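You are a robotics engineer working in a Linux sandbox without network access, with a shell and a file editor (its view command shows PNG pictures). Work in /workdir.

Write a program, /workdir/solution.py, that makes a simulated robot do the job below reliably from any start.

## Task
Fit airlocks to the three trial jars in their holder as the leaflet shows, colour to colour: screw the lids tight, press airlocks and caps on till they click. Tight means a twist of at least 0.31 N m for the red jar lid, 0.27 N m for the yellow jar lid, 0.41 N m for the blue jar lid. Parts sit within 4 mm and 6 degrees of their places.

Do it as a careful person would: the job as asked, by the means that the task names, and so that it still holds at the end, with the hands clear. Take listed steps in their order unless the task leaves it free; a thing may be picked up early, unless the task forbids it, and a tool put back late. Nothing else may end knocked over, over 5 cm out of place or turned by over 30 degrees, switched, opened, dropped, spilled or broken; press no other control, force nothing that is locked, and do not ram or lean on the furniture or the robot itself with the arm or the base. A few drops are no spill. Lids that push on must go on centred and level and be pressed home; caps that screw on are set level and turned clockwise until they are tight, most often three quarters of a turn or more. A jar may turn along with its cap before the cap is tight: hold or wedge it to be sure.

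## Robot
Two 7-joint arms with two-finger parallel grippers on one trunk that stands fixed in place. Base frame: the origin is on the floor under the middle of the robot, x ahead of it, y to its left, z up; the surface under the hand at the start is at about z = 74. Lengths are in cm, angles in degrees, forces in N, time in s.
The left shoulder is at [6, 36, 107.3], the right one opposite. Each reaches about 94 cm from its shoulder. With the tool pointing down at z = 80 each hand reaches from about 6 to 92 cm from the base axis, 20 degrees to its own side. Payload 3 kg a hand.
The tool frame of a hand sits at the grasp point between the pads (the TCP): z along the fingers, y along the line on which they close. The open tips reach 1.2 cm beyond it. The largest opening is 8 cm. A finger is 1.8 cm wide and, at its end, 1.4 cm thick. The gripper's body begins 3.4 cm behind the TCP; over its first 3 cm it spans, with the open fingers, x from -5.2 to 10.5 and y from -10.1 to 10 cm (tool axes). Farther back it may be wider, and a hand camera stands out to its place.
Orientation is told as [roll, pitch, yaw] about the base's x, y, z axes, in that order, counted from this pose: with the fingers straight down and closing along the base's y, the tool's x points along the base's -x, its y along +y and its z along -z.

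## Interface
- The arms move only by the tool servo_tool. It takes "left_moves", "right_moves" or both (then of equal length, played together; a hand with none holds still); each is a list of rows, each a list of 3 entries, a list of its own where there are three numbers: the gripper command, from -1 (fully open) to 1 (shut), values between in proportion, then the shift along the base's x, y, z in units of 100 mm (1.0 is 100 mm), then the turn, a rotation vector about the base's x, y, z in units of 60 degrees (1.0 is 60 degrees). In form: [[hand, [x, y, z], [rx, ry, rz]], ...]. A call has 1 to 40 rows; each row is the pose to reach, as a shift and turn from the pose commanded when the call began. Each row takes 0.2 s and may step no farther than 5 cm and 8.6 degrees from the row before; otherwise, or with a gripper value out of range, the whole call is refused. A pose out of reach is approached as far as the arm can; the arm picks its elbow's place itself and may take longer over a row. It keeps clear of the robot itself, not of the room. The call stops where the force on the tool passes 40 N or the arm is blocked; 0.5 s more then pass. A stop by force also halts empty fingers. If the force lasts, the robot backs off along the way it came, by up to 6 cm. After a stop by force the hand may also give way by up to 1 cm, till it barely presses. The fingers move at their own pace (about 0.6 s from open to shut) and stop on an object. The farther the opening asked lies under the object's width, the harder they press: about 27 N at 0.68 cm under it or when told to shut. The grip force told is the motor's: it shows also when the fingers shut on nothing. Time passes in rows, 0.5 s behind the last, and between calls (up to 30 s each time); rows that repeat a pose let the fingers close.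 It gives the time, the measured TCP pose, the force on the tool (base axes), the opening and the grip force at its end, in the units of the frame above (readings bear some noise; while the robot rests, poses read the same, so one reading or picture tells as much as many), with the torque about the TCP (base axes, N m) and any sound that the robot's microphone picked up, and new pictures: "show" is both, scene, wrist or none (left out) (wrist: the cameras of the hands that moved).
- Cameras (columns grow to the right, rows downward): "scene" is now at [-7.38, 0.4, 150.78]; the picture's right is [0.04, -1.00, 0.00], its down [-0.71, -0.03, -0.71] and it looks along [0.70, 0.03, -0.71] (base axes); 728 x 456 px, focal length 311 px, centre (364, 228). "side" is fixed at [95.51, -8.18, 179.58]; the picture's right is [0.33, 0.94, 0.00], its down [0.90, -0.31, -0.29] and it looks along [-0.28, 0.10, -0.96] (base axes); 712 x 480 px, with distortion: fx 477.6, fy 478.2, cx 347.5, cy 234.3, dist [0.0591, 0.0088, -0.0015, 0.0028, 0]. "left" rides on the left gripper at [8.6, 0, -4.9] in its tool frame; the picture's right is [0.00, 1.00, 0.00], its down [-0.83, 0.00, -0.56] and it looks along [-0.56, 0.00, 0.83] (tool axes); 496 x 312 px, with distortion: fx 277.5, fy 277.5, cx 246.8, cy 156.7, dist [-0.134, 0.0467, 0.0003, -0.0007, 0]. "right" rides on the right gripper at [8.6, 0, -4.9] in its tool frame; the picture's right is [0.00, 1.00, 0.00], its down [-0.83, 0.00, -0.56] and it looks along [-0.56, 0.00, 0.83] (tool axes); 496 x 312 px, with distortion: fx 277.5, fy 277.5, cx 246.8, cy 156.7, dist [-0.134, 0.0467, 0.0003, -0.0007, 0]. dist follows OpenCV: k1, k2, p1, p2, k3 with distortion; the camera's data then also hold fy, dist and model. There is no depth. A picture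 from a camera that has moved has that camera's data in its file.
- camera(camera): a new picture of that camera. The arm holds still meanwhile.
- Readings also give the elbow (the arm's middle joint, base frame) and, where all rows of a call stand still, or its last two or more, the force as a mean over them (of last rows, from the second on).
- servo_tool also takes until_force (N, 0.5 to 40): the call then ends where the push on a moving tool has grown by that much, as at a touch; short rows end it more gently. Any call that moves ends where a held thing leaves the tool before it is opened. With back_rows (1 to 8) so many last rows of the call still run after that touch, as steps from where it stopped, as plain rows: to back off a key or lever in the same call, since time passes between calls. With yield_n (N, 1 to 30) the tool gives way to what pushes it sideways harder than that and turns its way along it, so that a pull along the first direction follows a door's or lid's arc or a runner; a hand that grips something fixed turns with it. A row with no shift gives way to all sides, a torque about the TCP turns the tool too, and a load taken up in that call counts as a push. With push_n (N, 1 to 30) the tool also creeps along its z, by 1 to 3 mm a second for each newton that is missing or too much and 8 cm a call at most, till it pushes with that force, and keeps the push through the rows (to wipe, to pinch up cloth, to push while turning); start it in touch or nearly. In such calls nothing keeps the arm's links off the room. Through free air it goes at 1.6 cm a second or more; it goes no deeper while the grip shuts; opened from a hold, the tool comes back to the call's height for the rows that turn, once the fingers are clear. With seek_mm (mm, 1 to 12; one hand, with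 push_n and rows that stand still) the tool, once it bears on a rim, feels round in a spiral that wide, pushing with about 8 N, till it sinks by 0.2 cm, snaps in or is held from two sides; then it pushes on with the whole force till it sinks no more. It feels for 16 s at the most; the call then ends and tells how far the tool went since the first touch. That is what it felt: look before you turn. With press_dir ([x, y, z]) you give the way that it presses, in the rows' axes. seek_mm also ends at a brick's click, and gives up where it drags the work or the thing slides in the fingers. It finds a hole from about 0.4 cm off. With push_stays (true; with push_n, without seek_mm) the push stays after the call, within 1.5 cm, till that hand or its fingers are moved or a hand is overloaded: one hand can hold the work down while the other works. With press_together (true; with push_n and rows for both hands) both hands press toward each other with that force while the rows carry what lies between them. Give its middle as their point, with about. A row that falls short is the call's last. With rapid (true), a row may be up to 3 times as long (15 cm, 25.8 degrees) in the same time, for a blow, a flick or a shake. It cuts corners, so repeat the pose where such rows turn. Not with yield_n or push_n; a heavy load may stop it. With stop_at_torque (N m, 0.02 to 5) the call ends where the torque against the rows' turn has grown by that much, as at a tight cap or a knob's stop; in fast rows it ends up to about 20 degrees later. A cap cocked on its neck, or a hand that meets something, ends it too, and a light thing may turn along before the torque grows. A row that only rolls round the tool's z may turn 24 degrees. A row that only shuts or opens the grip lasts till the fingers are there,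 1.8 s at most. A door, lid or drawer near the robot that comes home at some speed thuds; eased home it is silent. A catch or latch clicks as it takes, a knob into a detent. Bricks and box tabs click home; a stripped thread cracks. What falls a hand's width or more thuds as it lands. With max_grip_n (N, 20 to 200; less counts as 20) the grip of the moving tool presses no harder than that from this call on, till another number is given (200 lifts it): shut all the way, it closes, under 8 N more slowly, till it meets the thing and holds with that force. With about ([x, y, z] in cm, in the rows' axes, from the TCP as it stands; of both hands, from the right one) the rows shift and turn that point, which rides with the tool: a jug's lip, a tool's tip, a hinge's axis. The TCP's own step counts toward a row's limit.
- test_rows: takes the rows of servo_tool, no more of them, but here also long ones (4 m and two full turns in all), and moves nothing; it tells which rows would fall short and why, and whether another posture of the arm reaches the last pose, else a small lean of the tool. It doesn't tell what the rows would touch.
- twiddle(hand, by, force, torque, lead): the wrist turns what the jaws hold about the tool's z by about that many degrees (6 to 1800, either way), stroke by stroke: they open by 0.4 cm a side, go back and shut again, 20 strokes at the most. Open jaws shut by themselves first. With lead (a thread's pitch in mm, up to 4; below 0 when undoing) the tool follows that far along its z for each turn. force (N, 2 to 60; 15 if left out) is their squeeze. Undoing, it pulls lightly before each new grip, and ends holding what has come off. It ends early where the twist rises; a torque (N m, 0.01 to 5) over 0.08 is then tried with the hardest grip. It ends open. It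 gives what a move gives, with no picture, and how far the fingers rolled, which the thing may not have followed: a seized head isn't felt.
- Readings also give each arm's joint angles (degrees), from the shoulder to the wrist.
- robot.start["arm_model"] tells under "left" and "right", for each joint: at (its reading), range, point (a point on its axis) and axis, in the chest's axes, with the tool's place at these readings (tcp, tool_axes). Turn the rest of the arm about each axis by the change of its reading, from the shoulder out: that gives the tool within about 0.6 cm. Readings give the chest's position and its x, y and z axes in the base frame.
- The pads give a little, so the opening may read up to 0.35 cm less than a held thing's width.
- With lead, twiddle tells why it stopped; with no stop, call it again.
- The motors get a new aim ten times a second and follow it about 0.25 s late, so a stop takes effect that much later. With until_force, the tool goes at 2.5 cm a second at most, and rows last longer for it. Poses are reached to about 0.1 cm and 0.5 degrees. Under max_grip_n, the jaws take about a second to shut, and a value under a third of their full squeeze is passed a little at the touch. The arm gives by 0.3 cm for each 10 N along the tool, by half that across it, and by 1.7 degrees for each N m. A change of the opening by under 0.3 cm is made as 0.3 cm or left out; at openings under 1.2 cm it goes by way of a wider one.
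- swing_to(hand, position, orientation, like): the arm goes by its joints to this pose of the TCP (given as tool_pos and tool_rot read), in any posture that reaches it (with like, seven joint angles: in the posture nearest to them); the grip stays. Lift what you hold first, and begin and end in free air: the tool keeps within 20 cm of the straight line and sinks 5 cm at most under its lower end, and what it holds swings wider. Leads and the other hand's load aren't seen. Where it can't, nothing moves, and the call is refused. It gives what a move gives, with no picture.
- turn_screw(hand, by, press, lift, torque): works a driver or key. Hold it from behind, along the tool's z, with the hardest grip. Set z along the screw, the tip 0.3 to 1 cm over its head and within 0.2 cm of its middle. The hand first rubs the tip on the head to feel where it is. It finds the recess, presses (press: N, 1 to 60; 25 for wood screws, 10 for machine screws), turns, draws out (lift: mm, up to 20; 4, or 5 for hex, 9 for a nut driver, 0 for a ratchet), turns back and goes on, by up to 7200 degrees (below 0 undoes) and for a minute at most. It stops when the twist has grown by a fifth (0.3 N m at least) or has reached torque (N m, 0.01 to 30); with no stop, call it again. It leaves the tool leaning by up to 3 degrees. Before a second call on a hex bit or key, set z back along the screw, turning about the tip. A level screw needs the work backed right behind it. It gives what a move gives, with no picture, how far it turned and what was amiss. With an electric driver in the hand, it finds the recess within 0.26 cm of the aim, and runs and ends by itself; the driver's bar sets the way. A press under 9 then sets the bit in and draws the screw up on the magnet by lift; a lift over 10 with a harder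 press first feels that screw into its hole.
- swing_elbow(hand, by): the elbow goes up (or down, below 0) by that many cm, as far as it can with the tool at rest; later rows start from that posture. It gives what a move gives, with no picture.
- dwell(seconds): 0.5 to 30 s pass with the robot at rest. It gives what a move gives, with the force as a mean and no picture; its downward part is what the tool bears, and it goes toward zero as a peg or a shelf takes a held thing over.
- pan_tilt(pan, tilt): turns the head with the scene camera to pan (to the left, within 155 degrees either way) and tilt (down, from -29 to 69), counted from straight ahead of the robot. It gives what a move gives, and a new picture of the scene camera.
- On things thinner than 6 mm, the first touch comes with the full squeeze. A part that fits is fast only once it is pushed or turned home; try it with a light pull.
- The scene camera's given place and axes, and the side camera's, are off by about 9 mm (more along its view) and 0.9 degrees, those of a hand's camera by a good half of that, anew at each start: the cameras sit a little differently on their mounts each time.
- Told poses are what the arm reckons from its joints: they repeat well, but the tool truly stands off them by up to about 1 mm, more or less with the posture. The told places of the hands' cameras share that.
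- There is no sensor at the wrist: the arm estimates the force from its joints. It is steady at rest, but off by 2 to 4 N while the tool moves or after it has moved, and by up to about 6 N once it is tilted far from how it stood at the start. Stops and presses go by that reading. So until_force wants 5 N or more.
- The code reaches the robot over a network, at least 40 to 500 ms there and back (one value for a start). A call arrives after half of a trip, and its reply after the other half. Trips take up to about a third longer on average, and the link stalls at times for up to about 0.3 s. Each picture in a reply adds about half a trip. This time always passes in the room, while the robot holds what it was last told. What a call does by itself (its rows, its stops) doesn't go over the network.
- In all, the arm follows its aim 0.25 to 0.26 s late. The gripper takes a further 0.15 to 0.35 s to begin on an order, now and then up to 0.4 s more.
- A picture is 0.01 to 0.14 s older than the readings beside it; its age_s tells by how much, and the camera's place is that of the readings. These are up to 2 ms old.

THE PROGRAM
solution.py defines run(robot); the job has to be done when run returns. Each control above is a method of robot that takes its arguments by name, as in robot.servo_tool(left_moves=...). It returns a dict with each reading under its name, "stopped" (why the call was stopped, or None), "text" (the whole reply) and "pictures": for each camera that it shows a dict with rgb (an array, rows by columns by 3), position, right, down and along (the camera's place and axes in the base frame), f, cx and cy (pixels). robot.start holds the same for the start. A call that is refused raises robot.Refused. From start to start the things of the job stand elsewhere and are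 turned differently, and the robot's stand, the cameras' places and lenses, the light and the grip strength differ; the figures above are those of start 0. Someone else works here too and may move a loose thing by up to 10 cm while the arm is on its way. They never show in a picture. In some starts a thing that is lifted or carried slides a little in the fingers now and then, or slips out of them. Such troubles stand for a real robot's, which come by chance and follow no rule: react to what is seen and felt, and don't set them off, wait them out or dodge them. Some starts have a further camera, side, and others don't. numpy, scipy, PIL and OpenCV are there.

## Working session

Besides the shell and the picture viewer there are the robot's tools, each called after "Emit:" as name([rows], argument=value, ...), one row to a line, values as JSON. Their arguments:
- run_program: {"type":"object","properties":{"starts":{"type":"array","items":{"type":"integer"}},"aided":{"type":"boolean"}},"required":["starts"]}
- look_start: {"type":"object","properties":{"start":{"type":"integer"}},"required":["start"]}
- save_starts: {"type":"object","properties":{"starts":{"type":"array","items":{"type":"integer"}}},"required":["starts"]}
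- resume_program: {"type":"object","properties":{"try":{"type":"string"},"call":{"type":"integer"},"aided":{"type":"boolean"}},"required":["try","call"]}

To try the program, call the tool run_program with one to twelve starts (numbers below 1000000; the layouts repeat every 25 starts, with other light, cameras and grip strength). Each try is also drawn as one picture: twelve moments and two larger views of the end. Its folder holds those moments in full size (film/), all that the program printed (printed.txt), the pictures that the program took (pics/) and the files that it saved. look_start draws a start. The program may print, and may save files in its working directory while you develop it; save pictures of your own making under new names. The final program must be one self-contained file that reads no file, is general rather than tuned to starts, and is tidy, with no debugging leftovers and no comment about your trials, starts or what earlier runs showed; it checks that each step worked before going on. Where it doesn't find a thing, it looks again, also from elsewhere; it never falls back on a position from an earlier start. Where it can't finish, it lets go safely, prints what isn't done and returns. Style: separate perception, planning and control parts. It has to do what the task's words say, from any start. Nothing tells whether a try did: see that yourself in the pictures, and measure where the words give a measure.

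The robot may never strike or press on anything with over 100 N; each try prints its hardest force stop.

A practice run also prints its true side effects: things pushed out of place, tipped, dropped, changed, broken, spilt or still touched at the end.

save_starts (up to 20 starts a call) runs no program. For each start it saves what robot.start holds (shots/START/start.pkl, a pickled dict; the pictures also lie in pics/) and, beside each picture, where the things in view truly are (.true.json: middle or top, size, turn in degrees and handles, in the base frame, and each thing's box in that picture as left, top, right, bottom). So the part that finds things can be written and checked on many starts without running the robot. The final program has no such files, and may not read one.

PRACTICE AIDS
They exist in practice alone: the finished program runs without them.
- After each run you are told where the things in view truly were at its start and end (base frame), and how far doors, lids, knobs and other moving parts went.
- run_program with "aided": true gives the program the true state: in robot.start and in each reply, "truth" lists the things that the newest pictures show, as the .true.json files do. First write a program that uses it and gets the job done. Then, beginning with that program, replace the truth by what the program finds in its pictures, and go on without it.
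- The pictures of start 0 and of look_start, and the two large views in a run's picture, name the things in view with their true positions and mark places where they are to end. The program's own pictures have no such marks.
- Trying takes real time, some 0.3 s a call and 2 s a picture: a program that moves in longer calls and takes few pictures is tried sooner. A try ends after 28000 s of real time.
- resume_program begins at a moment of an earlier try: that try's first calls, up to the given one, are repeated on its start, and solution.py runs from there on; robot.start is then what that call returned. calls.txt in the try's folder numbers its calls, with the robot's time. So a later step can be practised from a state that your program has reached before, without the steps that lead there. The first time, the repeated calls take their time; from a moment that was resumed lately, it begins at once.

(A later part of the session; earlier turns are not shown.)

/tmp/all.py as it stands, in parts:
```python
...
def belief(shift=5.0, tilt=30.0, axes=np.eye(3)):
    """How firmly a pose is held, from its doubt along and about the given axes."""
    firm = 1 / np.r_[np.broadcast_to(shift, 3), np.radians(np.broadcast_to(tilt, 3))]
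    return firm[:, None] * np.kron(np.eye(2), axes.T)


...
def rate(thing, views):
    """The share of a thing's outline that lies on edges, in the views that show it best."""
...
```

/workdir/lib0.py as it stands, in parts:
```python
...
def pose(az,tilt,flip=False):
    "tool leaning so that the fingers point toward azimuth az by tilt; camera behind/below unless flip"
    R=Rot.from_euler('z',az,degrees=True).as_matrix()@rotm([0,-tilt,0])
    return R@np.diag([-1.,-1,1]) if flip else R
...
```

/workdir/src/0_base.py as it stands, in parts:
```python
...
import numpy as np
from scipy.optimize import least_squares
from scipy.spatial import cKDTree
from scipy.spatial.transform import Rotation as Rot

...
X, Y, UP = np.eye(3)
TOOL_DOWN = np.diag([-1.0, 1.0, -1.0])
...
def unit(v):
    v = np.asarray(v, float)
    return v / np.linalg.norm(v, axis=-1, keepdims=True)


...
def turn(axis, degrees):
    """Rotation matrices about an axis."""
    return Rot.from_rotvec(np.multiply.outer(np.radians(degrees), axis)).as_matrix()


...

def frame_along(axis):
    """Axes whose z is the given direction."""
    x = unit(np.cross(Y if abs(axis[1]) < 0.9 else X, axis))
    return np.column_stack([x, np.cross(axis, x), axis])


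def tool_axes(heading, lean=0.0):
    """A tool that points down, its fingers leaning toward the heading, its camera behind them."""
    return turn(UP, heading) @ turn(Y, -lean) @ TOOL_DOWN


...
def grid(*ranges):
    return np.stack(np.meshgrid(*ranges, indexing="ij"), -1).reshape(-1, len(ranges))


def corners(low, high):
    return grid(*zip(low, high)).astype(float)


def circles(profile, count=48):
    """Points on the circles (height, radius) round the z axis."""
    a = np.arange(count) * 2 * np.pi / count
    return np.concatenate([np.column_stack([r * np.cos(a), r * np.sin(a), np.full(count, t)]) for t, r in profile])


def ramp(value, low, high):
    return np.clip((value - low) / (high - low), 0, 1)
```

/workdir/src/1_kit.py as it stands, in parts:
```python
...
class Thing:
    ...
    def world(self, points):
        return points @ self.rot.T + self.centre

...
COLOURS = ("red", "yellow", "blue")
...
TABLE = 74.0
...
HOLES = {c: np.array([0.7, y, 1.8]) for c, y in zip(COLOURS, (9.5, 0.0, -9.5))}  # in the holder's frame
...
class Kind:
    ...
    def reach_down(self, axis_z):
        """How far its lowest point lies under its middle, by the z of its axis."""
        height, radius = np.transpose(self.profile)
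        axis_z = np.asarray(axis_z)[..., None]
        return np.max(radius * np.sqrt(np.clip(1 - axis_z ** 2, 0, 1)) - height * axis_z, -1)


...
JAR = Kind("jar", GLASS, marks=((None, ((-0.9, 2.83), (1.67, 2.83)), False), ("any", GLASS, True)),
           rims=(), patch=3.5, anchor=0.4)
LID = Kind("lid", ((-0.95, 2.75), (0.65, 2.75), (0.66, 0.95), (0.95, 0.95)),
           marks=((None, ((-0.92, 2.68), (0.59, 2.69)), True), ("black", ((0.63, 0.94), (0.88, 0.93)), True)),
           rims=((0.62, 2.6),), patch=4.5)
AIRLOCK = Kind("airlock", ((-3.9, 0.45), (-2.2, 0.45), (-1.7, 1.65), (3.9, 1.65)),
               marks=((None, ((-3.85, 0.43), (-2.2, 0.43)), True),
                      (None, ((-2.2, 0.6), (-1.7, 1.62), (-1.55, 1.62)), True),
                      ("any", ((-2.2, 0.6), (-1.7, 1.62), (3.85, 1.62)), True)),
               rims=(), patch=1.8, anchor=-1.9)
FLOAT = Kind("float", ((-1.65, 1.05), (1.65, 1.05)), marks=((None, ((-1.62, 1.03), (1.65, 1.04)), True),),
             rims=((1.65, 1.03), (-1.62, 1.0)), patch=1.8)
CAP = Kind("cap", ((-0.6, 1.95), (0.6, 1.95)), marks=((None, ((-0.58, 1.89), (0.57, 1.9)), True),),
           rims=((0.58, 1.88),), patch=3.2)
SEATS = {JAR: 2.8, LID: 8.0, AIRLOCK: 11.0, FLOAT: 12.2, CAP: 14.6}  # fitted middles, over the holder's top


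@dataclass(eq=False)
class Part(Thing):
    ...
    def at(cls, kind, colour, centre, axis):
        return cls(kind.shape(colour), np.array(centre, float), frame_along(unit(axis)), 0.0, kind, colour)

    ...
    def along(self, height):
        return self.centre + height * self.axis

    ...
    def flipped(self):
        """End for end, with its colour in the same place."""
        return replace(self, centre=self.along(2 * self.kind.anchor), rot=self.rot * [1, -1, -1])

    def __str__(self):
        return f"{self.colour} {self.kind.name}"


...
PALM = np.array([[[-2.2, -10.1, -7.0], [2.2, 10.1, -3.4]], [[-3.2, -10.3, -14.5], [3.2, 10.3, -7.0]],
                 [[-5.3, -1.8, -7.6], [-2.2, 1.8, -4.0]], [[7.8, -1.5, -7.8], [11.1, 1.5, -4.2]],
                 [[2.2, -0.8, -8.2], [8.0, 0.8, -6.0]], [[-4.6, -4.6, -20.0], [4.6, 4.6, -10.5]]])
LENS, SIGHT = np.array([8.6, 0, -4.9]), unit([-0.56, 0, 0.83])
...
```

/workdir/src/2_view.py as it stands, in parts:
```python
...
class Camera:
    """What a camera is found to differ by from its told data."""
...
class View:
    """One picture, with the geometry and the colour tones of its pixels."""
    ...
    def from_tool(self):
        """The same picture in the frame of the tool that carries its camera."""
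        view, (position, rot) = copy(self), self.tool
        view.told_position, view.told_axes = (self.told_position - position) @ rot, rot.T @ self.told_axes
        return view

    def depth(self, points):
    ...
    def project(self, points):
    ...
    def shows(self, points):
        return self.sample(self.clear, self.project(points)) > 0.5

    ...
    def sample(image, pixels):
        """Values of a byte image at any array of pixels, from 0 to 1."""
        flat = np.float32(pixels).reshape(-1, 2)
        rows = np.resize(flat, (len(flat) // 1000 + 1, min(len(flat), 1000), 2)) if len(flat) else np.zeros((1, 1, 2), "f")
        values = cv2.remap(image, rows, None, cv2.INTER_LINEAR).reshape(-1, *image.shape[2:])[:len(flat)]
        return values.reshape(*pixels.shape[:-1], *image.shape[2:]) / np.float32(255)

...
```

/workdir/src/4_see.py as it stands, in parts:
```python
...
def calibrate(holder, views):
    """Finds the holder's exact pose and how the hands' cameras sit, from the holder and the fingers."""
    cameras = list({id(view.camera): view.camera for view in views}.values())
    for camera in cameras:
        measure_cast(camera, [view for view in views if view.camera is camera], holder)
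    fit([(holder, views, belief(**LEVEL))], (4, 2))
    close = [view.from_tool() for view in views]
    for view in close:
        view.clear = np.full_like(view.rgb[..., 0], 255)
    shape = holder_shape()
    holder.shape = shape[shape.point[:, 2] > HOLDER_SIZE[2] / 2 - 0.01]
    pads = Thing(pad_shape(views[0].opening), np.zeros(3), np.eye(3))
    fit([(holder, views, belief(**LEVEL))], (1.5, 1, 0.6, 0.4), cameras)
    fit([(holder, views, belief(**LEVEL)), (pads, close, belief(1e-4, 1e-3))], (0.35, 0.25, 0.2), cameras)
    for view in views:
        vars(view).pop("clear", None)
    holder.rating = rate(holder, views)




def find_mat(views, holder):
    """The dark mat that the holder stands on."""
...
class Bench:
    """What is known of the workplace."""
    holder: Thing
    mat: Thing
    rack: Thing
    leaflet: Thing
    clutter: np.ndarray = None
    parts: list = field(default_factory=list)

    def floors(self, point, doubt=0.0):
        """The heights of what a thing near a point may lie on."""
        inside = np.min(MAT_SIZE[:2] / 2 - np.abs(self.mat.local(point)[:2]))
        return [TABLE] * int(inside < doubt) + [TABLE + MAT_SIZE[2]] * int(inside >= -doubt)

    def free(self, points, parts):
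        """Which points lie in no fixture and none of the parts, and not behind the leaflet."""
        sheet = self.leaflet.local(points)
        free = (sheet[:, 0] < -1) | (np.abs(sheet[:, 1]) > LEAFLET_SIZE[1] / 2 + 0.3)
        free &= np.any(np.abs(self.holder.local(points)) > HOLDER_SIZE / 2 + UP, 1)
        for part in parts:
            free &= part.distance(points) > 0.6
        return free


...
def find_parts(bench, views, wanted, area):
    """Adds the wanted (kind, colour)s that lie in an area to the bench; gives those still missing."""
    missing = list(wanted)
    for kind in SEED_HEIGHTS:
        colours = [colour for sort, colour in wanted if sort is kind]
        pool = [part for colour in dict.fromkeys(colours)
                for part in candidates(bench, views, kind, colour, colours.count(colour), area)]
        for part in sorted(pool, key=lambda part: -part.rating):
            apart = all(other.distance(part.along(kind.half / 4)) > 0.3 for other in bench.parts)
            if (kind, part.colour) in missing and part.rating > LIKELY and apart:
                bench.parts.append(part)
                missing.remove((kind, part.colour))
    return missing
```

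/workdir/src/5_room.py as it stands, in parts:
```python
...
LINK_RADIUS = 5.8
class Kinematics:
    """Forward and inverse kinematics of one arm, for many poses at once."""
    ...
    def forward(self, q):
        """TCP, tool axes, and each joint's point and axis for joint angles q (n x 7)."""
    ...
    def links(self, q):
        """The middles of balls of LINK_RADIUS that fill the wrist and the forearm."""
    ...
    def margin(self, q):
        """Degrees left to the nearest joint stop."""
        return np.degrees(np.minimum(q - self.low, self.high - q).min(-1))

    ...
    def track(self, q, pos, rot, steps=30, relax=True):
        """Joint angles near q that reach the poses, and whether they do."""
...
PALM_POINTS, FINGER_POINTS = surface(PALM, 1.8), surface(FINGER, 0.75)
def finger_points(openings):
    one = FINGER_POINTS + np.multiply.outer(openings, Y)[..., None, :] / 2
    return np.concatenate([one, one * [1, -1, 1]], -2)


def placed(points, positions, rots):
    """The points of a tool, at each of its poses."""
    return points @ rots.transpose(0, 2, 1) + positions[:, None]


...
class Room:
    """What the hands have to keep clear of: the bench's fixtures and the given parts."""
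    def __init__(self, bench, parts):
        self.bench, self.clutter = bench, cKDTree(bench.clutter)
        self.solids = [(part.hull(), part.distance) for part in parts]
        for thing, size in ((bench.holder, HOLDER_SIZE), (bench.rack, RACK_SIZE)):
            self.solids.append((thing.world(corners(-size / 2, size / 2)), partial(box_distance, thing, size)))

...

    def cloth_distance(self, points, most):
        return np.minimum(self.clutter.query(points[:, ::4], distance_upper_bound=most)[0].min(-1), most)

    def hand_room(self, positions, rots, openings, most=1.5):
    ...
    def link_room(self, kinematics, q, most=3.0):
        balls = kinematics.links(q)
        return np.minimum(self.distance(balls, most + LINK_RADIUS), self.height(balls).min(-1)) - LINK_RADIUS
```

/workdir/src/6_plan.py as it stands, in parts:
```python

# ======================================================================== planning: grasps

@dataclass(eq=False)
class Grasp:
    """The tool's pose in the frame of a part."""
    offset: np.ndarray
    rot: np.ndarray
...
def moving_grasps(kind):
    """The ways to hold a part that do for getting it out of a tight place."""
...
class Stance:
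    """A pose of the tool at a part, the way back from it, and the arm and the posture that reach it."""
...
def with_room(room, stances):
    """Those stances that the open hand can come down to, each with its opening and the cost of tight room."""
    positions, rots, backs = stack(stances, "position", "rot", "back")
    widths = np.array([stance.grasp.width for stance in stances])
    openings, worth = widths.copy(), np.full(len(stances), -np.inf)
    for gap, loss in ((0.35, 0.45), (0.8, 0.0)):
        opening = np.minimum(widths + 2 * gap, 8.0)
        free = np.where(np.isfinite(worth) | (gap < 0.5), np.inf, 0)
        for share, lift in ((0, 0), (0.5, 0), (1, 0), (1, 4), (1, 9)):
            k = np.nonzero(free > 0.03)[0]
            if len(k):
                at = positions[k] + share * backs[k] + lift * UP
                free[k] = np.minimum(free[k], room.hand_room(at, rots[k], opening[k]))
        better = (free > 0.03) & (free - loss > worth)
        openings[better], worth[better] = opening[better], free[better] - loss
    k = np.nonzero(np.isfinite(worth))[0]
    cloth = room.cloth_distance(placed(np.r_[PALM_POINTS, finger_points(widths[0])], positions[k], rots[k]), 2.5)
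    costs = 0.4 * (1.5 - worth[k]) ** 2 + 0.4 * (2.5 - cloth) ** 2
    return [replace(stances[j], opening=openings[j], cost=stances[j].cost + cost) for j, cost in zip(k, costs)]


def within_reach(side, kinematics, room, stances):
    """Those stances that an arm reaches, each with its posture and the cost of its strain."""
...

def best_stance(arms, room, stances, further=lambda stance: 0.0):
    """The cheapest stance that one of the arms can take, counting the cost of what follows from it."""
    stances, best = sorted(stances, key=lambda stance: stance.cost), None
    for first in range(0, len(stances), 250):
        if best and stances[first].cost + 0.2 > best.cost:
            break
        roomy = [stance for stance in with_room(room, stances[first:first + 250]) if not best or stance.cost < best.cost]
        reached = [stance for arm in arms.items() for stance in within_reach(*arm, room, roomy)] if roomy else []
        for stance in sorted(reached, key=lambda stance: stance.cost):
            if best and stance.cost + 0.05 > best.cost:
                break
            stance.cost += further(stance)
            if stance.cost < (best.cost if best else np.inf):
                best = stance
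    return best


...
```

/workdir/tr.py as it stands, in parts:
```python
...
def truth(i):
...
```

```bash
cd /workdir && python3 - <<'E'
import re
def sub(f,a,b):
    s=open(f).read(); assert s.count(a)==1,(f,a,s.count(a)); open(f,'w').write(s.replace(a,b))
sub('src/2_view.py',"""@ rot, rot.T @ self.told_axes
        return view""","""@ rot, rot.T @ self.told_axes
        view.tool = np.zeros(3), np.eye(3)
        return view""")
sub('src/1_kit.py',"""    def __str__(self):""","""    def in_tool(self, position, rot):
        return replace(self, centre=(self.centre - position) @ rot, rot=rot.T @ self.rot)

    def in_world(self, position, rot):
        return replace(self, centre=rot @ self.centre + position, rot=rot @ self.rot)

    def __str__(self):""")
sub('src/0_base.py',"""def frame_along(axis):""","""def shortest_turn(a, b):
    \"\"\"The rotation that takes one direction to another.\"\"\"
    return Rot.align_vectors([b], [a])[0].as_matrix()


def frame_along(axis):""")
sub('src/4_see.py',"""    holder.rating = rate(holder, views)




def find_mat""","""    holder.rating = rate(holder, views)


def find_mat""")
sub('src/4_see.py',"""    clutter: np.ndarray = None
    parts: list = field(default_factory=list)
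""","""    loose: list = field(default_factory=list)
    stacks: dict = field(default_factory=lambda: {colour: [] for colour in COLOURS})

    @property
    def parts(self):
        return sum(self.stacks.values(), self.loose)

    def seat(self, kind, colour):
        \"\"\"A part as it will stand once it is fitted to the stack of a colour.\"\"\"
        stack = self.stacks[colour]
        below = [part for part in stack if part.kind is not FLOAT]
        middle = below[-1].centre if below else self.holder.world(HOLES[colour])
        height = self.holder.world(HOLES[colour])[2] + SEATS[kind]
        return Part.at(kind, "white" if kind is FLOAT else colour, np.r_[middle[:2], height], UP)
""")
sub('src/4_see.py',"bench.parts.append(part)","bench.loose.append(part)")
sub('src/5_room.py',"self.bench, self.clutter = bench, cKDTree(bench.clutter)","self.bench = bench")
sub('src/5_room.py',"""    def cloth_distance(self, points, most):
        return np.minimum(self.clutter.query(points[:, ::4], distance_upper_bound=most)[0].min(-1), most)
""","""    def gap(self, points, most):
        return np.minimum(self.distance(points, most), self.height(points).min(-1))
""")
sub('src/5_room.py',"""        balls = kinematics.links(q)
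        return np.minimum(self.distance(balls, most + LINK_RADIUS), self.height(balls).min(-1)) - LINK_RADIUS
""","""        return self.gap(kinematics.links(q), most + LINK_RADIUS) - LINK_RADIUS


class UnseenRoom(Room):
    \"\"\"The room before the first look: all that is lower than a finished stack counts as taken.\"\"\"

    def __init__(self):
        pass

    def gap(self, points, most):
        return points[..., 2].min(-1) - (TABLE + 18)
""")
sub('src/6_plan.py',"""    k = np.nonzero(np.isfinite(worth))[0]
    cloth = room.cloth_distance(placed(np.r_[PALM_POINTS, finger_points(widths[0])], positions[k], rots[k]), 2.5)
    costs = 0.4 * (1.5 - worth[k]) ** 2 + 0.4 * (2.5 - cloth) ** 2
    return [replace(stances[j], opening=openings[j], cost=stances[j].cost + cost) for j, cost in zip(k, costs)]
""","""    return [replace(stance, opening=opening, cost=stance.cost + 0.4 * (1.5 - free) ** 2)
            for stance, opening, free in zip(stances, openings, worth) if np.isfinite(free)]
""")
sub('src/0_base.py',"from scipy.optimize import least_squares\nfrom scipy.spatial import cKDTree\n","")
s=open('src/6_plan.py').read()
s=s[:s.index('def best_stance')]+'''def best_stance(arms, room, stances, further=lambda stance: 0.0, slack=0.5):
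    """A cheap stance that one of the arms can take, counting the cost of what follows from it."""
    stances, best = sorted(stances, key=lambda stance: stance.cost), None
    for first in range(0, len(stances), 200):
        if best and stances[first].cost + slack > best.cost:
            break
        roomy = [stance for stance in with_room(room, stances[first:first + 200]) if not best or stance.cost < best.cost]
        reached = [stance for arm in arms.items() for stance in within_reach(*arm, room, roomy)] if roomy else []
        for stance in sorted(reached, key=lambda stance: stance.cost):
            if best and stance.cost + slack / 2 > best.cost:
                break
            stance.cost += further(stance)
            if stance.cost < (best.cost if best else np.inf):
                best = stance
    return best


def spun(part, step):
    """The part's axes rolled about its axis, from where x is as steep as it can be."""
    lead = UP if abs(part.axis[2]) < 0.999 else X
    x = unit(lead - part.axis * (part.axis @ lead))
    return np.column_stack([x, np.cross(part.axis, x), part.axis]) @ turn(UP, np.arange(0, 360, step))


def from_above(part, grasps, cost=0.0):
    """The stances at a part that rests on the bench. Jaws that close level are preferred."""
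    frames, found = spun(part, 15 if abs(part.axis[2]) > 0.95 else 7.5), []
    for grasp in grasps:
        positions, rots = part.centre + frames @ grasp.offset, frames @ grasp.rot
        lowest = placed(corners(*PALM[0]), positions, rots)[..., 2].min(1)
        found += [Stance(grasp, positions[k], rots[k], -4.5 * rots[k, :, 2], cost + grasp.cost + 3 * rots[k, 2, 1] ** 2)
                  for k in np.nonzero((rots[:, 2, 2] < -0.45) & (lowest > TABLE + 0.25))[0]]
    return found


def at_seat(seat, grasp):
    """The stances that hold a part at its seat. A float is let go as deep in its cup as the fingers allow."""
    frames, rise = spun(seat, 15), 0.0
    positions, rots = seat.centre + frames @ grasp.offset, frames @ grasp.rot
    if seat.kind is FLOAT:
        rim = seat.centre[2] + TOUCH[FLOAT] - FLOAT.half
        rise = max(0.0, rim + 0.35 - placed(finger_points(grasp.width), positions, rots)[..., 2].min())
    return [Stance(grasp, position + rise * UP, rot, (TOUCH[seat.kind] - rise + HOVER) * UP, 0.3 * rise)
            for position, rot in zip(positions, rots) if rise < 3.7]


def set_down(bench, part, grasp):
    """The stances that put a held part on a free spot at the robot's side of the mat, its top toward the robot."""
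    kind, found = part.kind, []
    axes = [(UP, 0.0)] * (kind is not AIRLOCK)
    if kind.half > kind.widest:
        axes += [(turn(UP, heading) @ -bench.holder.rot[:, 0], 0.2 + abs(heading) / 150) for heading in range(-135, 181, 45)]
    for spot in bench.holder.world(grid((-16, -24), (-36, -27, -18, 18, 27, 36), [0])):
        crowding = min((np.linalg.norm((other.centre - spot)[:2]) for other in bench.loose if other is not part), default=99)
        for axis, cost in axes * (crowding > 8):
            centre = np.r_[spot[:2], bench.floors(spot)[0] + kind.reach_down(axis[2])]
            found += from_above(Part.at(kind, part.colour, centre, axis), [grasp], cost + ramp(crowding, 16, 8))
    return found


def plan_taking(arms, room, part, grasps, releases):
    """The best stance to take a part with a grasp from which one of its releases can be reached."""
    @cache
    def cost_of_release(grasp, side):
        stance = best_stance({side: arms[side]}, room, releases(grasp))
        return stance.cost if stance else np.inf

    return best_stance(arms, room, from_above(part, grasps), lambda stance: cost_of_release(stance.grasp, stance.side))


def walled_in(arms, bench, part):
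    """Whether the stacks will leave no way to take a part by the time its turn comes."""
    kinds = list(SEATS)
    room = Room(bench, [bench.seat(kind, colour) for kind in kinds[:kinds.index(part.kind) + 1] for colour in COLOURS])
    return best_stance(arms, room, from_above(part, moving_grasps(part.kind)), slack=np.inf) is None


def viewing_pose(target, rot, distance):
    return target - rot @ (LENS + distance * SIGHT)


def plan_look(arms, room, target, heading):
    """A stance from which a hand's camera looks at a point, about along a heading."""
    stances, open_hand = [], Grasp(np.zeros(3), np.eye(3), 8.0)
    for aside, lean, distance in product(range(-40, 41, 20), (-25, -10, 5), (24, 30, 36)):
        rot = tool_axes(heading + aside, lean)
        sight = target - np.outer(np.arange(5, distance), rot @ SIGHT)
        cost = abs(aside) / 80 + abs(distance - 28) / 30 + abs(lean + 5) / 100 + (room.gap(sight[None], 1)[0] < 0.5)
        stances.append(Stance(open_hand, viewing_pose(target, rot, distance), rot, np.zeros(3), cost))
    return best_stance(arms, room, stances)


# ======================================================================== planning: ways

def raised(kinematics, pose, heights):
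    """Postures with the tool straight over a pose (position, rot, joints), at each height or as near as it gets."""
    position, rot, joints = pose
    above = position + np.outer(np.maximum(heights - position[2], 0), UP)
    q, reached = kinematics.track(np.tile(joints, (len(above), 1)), above, rot, 15, False)
    reached &= kinematics.margin(q) > min(3, kinematics.margin(joints))
    return q[np.maximum.accumulate(np.arange(len(q)) * reached)]


def swings(kinematics, first, last, count):
    """The postures that split a swing so that the tool keeps near the straight line."""
    q = np.linspace(first, last, count + 1)
    positions, rots = kinematics.forward(q)[:2]
    return kinematics.track(q, np.linspace(positions[0], positions[-1], count + 1), rots, 8 * (count > 1), False)[0]


def swing_room(kinematics, room, stops, points):
    """How much room the arm and the points that ride on its tool have in the swings from stop to stop."""
    least = np.inf
    for first, last in pairwise(stops):
        q = np.linspace(first, last, 6 + int(np.abs(last - first).sum() * 5))
        positions, rots = kinematics.forward(q)[:2]
        off = np.linalg.norm(np.cross(positions - positions[0], unit(positions[-1] - positions[0] + 1e-6)), axis=1)
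        if off.max() > 15 or positions[[0, -1], 2].min() - positions[:, 2].min() > 4:
            return -np.inf
        least = min(least, room.gap(placed(points, positions, rots), 3).min(), room.link_room(kinematics, q).min())
    return least


def plan_way(kinematics, room, start, end, points):
    """The postures of a way that rises from one pose, swings across and ends over another; and its room."""
    heights = np.arange(TABLE + 8, TABLE + 45, 4)
    ends, best = list(zip(raised(kinematics, start, heights), raised(kinematics, end, heights))), (None, -np.inf)
    for count, (first, last) in product((1, 2, 4), ends):
        stops = swings(kinematics, first, last, count)
        free = swing_room(kinematics, room, stops, points)
        if free > best[1] + 0.2:
            best = stops, free
        if free > 2.5:
            return stops, free
    return best
'''
open('src/6_plan.py','w').write(s)
sub('src/1_kit.py',"""over the holder's top
""","""over the holder's top
TOUCH = {JAR: 2.6, LID: 1.15, AIRLOCK: 1.85, FLOAT: 4.35, CAP: 0.9}  # how far over its seat a part meets a rim
""")
sub('src/6_plan.py',"""# ======================================================================== planning: grasps

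""","""# ======================================================================== planning: grasps

HOVER = 2.5  # how far over a rim a part is held to be lined up


""")
E
cat >> src/4_see.py <<'E'


def best_fit(starts, views, firm):
    """The best of the fits from several starts; the first one wins a near tie."""
    best = None
    for part in starts:
        fit([(part, views, firm)], (0.8, 0.5, 0.35, 0.25))
        part.rating = rate(part, views)
        if best is None or part.rating > best.rating + 0.04:
            best = part
    return best


def see_resting(part, view):
    """A part on the bench, as a close view shows it."""
    starts = [replace(part, centre=part.centre + shift) for shift in (0 * X, X, -X, Y, -Y)]
    if part.kind in (JAR, AIRLOCK) and abs(part.axis[2]) < 0.7:
        starts.append(part.flipped())
    return best_fit(starts, [view], belief((0.5, 0.5, 0.12), (2, 2, 10)))


def see_held(held, view):
    """A part between the fingers, in the tool's frame. It may have slid or swung since it was last seen."""
    down = unit(-view.tool[1][2] * [1, 0, 1] + 1e-6)
    starts = [replace(held, centre=turn(Y, swing) @ held.centre + slide * down, rot=turn(Y, swing) @ held.rot)
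              for slide, swing in product((0, 0.7, 1.4, -0.7), (0, -12, 12, -28, 28))]
    return best_fit(starts, [view.from_tool()], belief((0.5, 0.04, 0.5), (0.7, 8, 0.7)))


def see_fitted(part, views, doubt=0.3):
    """A part of a stack, which stands upright at a known height."""
    return best_fit([replace(part)], views, belief((doubt, doubt, 0.02), (0.5, 0.5, 0.5)))


def hollowness(part, view, end):
    """How much one end (1 or -1) of a float differs inside from its rim; None if the view doesn't show it well."""
    middle = part.along(end * FLOAT.half)
    sight = view.position - middle
    rim, inside = (part.world(circles([(end * FLOAT.half, radius)], 24)) for radius in (0.95, 0.55))
    shown = view.shows(rim) & view.shows(inside)
    if end * part.axis @ unit(sight) < 0.3 or shown.sum() < 8:
        return None
    rim, inside = (np.log(view.sample(view.smooth, view.project(points[shown])).mean(1) + 0.02) for points in (rim, inside))
    return float(np.mean(np.abs(rim - inside)))


def closed_end_up(part, view):
    """A float with its axis toward its closed end, as far as a close view tells."""
    for end in (1, -1):
        hollow = hollowness(part, view, end)
        if hollow is not None:
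            return part.flipped() if (hollow > 0.13) == (end > 0) else part
    return part
E
cat > src/7_control.py <<'E'


# ======================================================================== control: one arm

SIDES = {"left": 1, "right": -1}


class Mishap(Exception):
    """A step did not go as planned; the message tells what was seen or felt."""


class Link:
    """The robot's controls, its latest readings and what it has heard."""

    def __init__(self, robot):
        self.robot, self.reading, self.sounds = robot, robot.start, []

    def call(self, control, **arguments):
        try:
            reply = getattr(self.robot, control)(**arguments)
        except self.robot.Refused as refusal:
            raise Mishap(f"{control} was refused: {refusal}") from None
        self.reading = {**self.reading, **reply}
        if reply.get("heard"):
            self.sounds.append(str(reply["heard"]))
        return reply


def paced(length):
    """The shares of a way, so many full rows long, at which its rows end. They shorten toward the end."""
    shares, left = [], length
    while left > 0.2:
        left -= min(1, 0.18 + 0.45 * left)
        shares.append(1 - max(left, 0) / length)
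    return shares + [1.0] * (left > 0 or not shares)


class Arm:
    """Moves one hand. Every move is reckoned from the measured pose."""

    def __init__(self, link, side):
        self.link, self.side = link, side
        self.kinematics = Kinematics(link.robot.start, side)
        self.camera = Camera()
        self.command = -1.0
        self.held = None  # the part between the fingers, in the tool's frame
        self.width = 0.0  # of that part, as the jaws found it

    def read(self, name):
        return np.array(self.link.reading[f"{self.side}_{name}"], float)

    @property
    def position(self):
        return self.read("tool_pos")

    @property
    def rot(self):
        return Rot.from_euler("xyz", self.read("tool_rot"), degrees=True).as_matrix() @ TOOL_DOWN

    @property
    def joints(self):
        return np.radians(self.read("joint angles"))

    @property
    def opening(self):
        return float(self.read("grip_width"))

    @property
    def load(self):
        """The held part, where it is now."""
        return self.held.in_world(self.position, self.rot)

    @property
    def grasp(self):
        return Grasp(-self.held.centre @ self.held.rot, self.held.rot.T, self.width)

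    def play(self, shifts, spins, **options):
        rows = [[self.command, (shift / 10).tolist(), (spin / 60).tolist()] for shift, spin in zip(shifts, spins)]
        reply = self.link.call("servo_tool", **{f"{self.side}_moves": rows}, **options)
        self.check_load()
        return reply

    def check_load(self):
        if self.held and self.opening < min(self.width - 1.5, self.width / 2):
            part, self.held = self.held, None
            raise Mishap(f"the {part} slipped out of the {self.side} hand")

    def move(self, position, rot=None, **options):
        """Goes along a straight line through free air."""
        shift = position - self.position
        spin = np.zeros(3) if rot is None else Rot.from_matrix(rot @ self.rot.T).as_rotvec(degrees=True)
        shares = paced(max(np.linalg.norm(shift) / 4.5, np.linalg.norm(spin) / 8))
        reply = self.play(np.outer(shares, shift), np.outer(shares, spin), **options)
        if np.linalg.norm(self.position - position) > 1.5:
            raise Mishap(f"the {self.side} hand fell short: {reply['stopped']}")

    def feel(self, position, force, step=0.5):
        """Creeps toward a point till the push has grown by a force; gives how far it stopped short."""
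        shift = position - self.position
        shares = np.linspace(0, 1, int(np.clip(np.linalg.norm(shift) / step, 0, 39)) + 2)[1:]
        self.play(np.outer(shares, shift), np.outer(shares, np.zeros(3)), until_force=force)
        return float(np.linalg.norm(self.position - position))

    def roll(self, degrees, **options):
        """Turns the tool about its own z."""
        shares = np.linspace(0, 1, int(abs(degrees) / 20) + 2)[1:]
        self.play(np.outer(shares, np.zeros(3)), np.outer(shares, degrees * self.rot[:, 2]), **options)

    def swing(self, joints):
        (position,), (rot,) = self.kinematics.forward(joints)[:2]
        with warnings.catch_warnings(action="ignore"):
            orientation = Rot.from_matrix(rot @ TOOL_DOWN).as_euler("xyz", degrees=True)
        reply = self.link.call("swing_to", hand=self.side, position=position.tolist(), orientation=orientation.tolist(),
                               like=np.degrees(joints).tolist())
        self.check_load()
        if np.linalg.norm(self.position - position) > 2:
            raise Mishap(f"the {self.side} arm's swing fell short: {reply['stopped']}")

    def hold_still(self, **options):
        return self.play(np.zeros((1, 3)), np.zeros((1, 3)), **options)

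    def open(self, opening=8.0):
        self.held = None
        if abs(self.command - (1 - opening / 4)) > 0.01:
            self.command = float(1 - opening / 4)
            self.hold_still()

    def shut(self, width):
        """Closes the jaws, which are to stop on something of about that width."""
        self.command = 1.0
        self.hold_still()
        self.width = self.opening
        if not -0.65 < self.width - width < 0.45:
            raise Mishap(f"the {self.side} jaws stopped at {self.width:.2f} cm instead of {width:.2f} cm")

    def look(self):
        picture = self.hold_still(show="wrist")["pictures"][self.side]
        return View(picture, self.camera, (self.position, self.rot), self.opening)
E
python3 - <<'E'
import sys; sys.path.insert(0,'/workdir')
from tr import truth
import collections
for k in ('float','cap','lid'):
    print(k,collections.Counter(t['tilt'] for i in range(25) for t in truth(i) if t['name'].endswith(k)))
E
```

```text
float Counter({0: 55, 90: 20})
cap Counter({0: 68, 18: 1, 23: 1, 25: 1, 27: 1, 22: 1, 31: 1, 21: 1})
lid Counter({0: 62, 11: 3, 21: 2, 17: 2, 19: 2, 22: 1, 18: 1, 14: 1, 20: 1})
```

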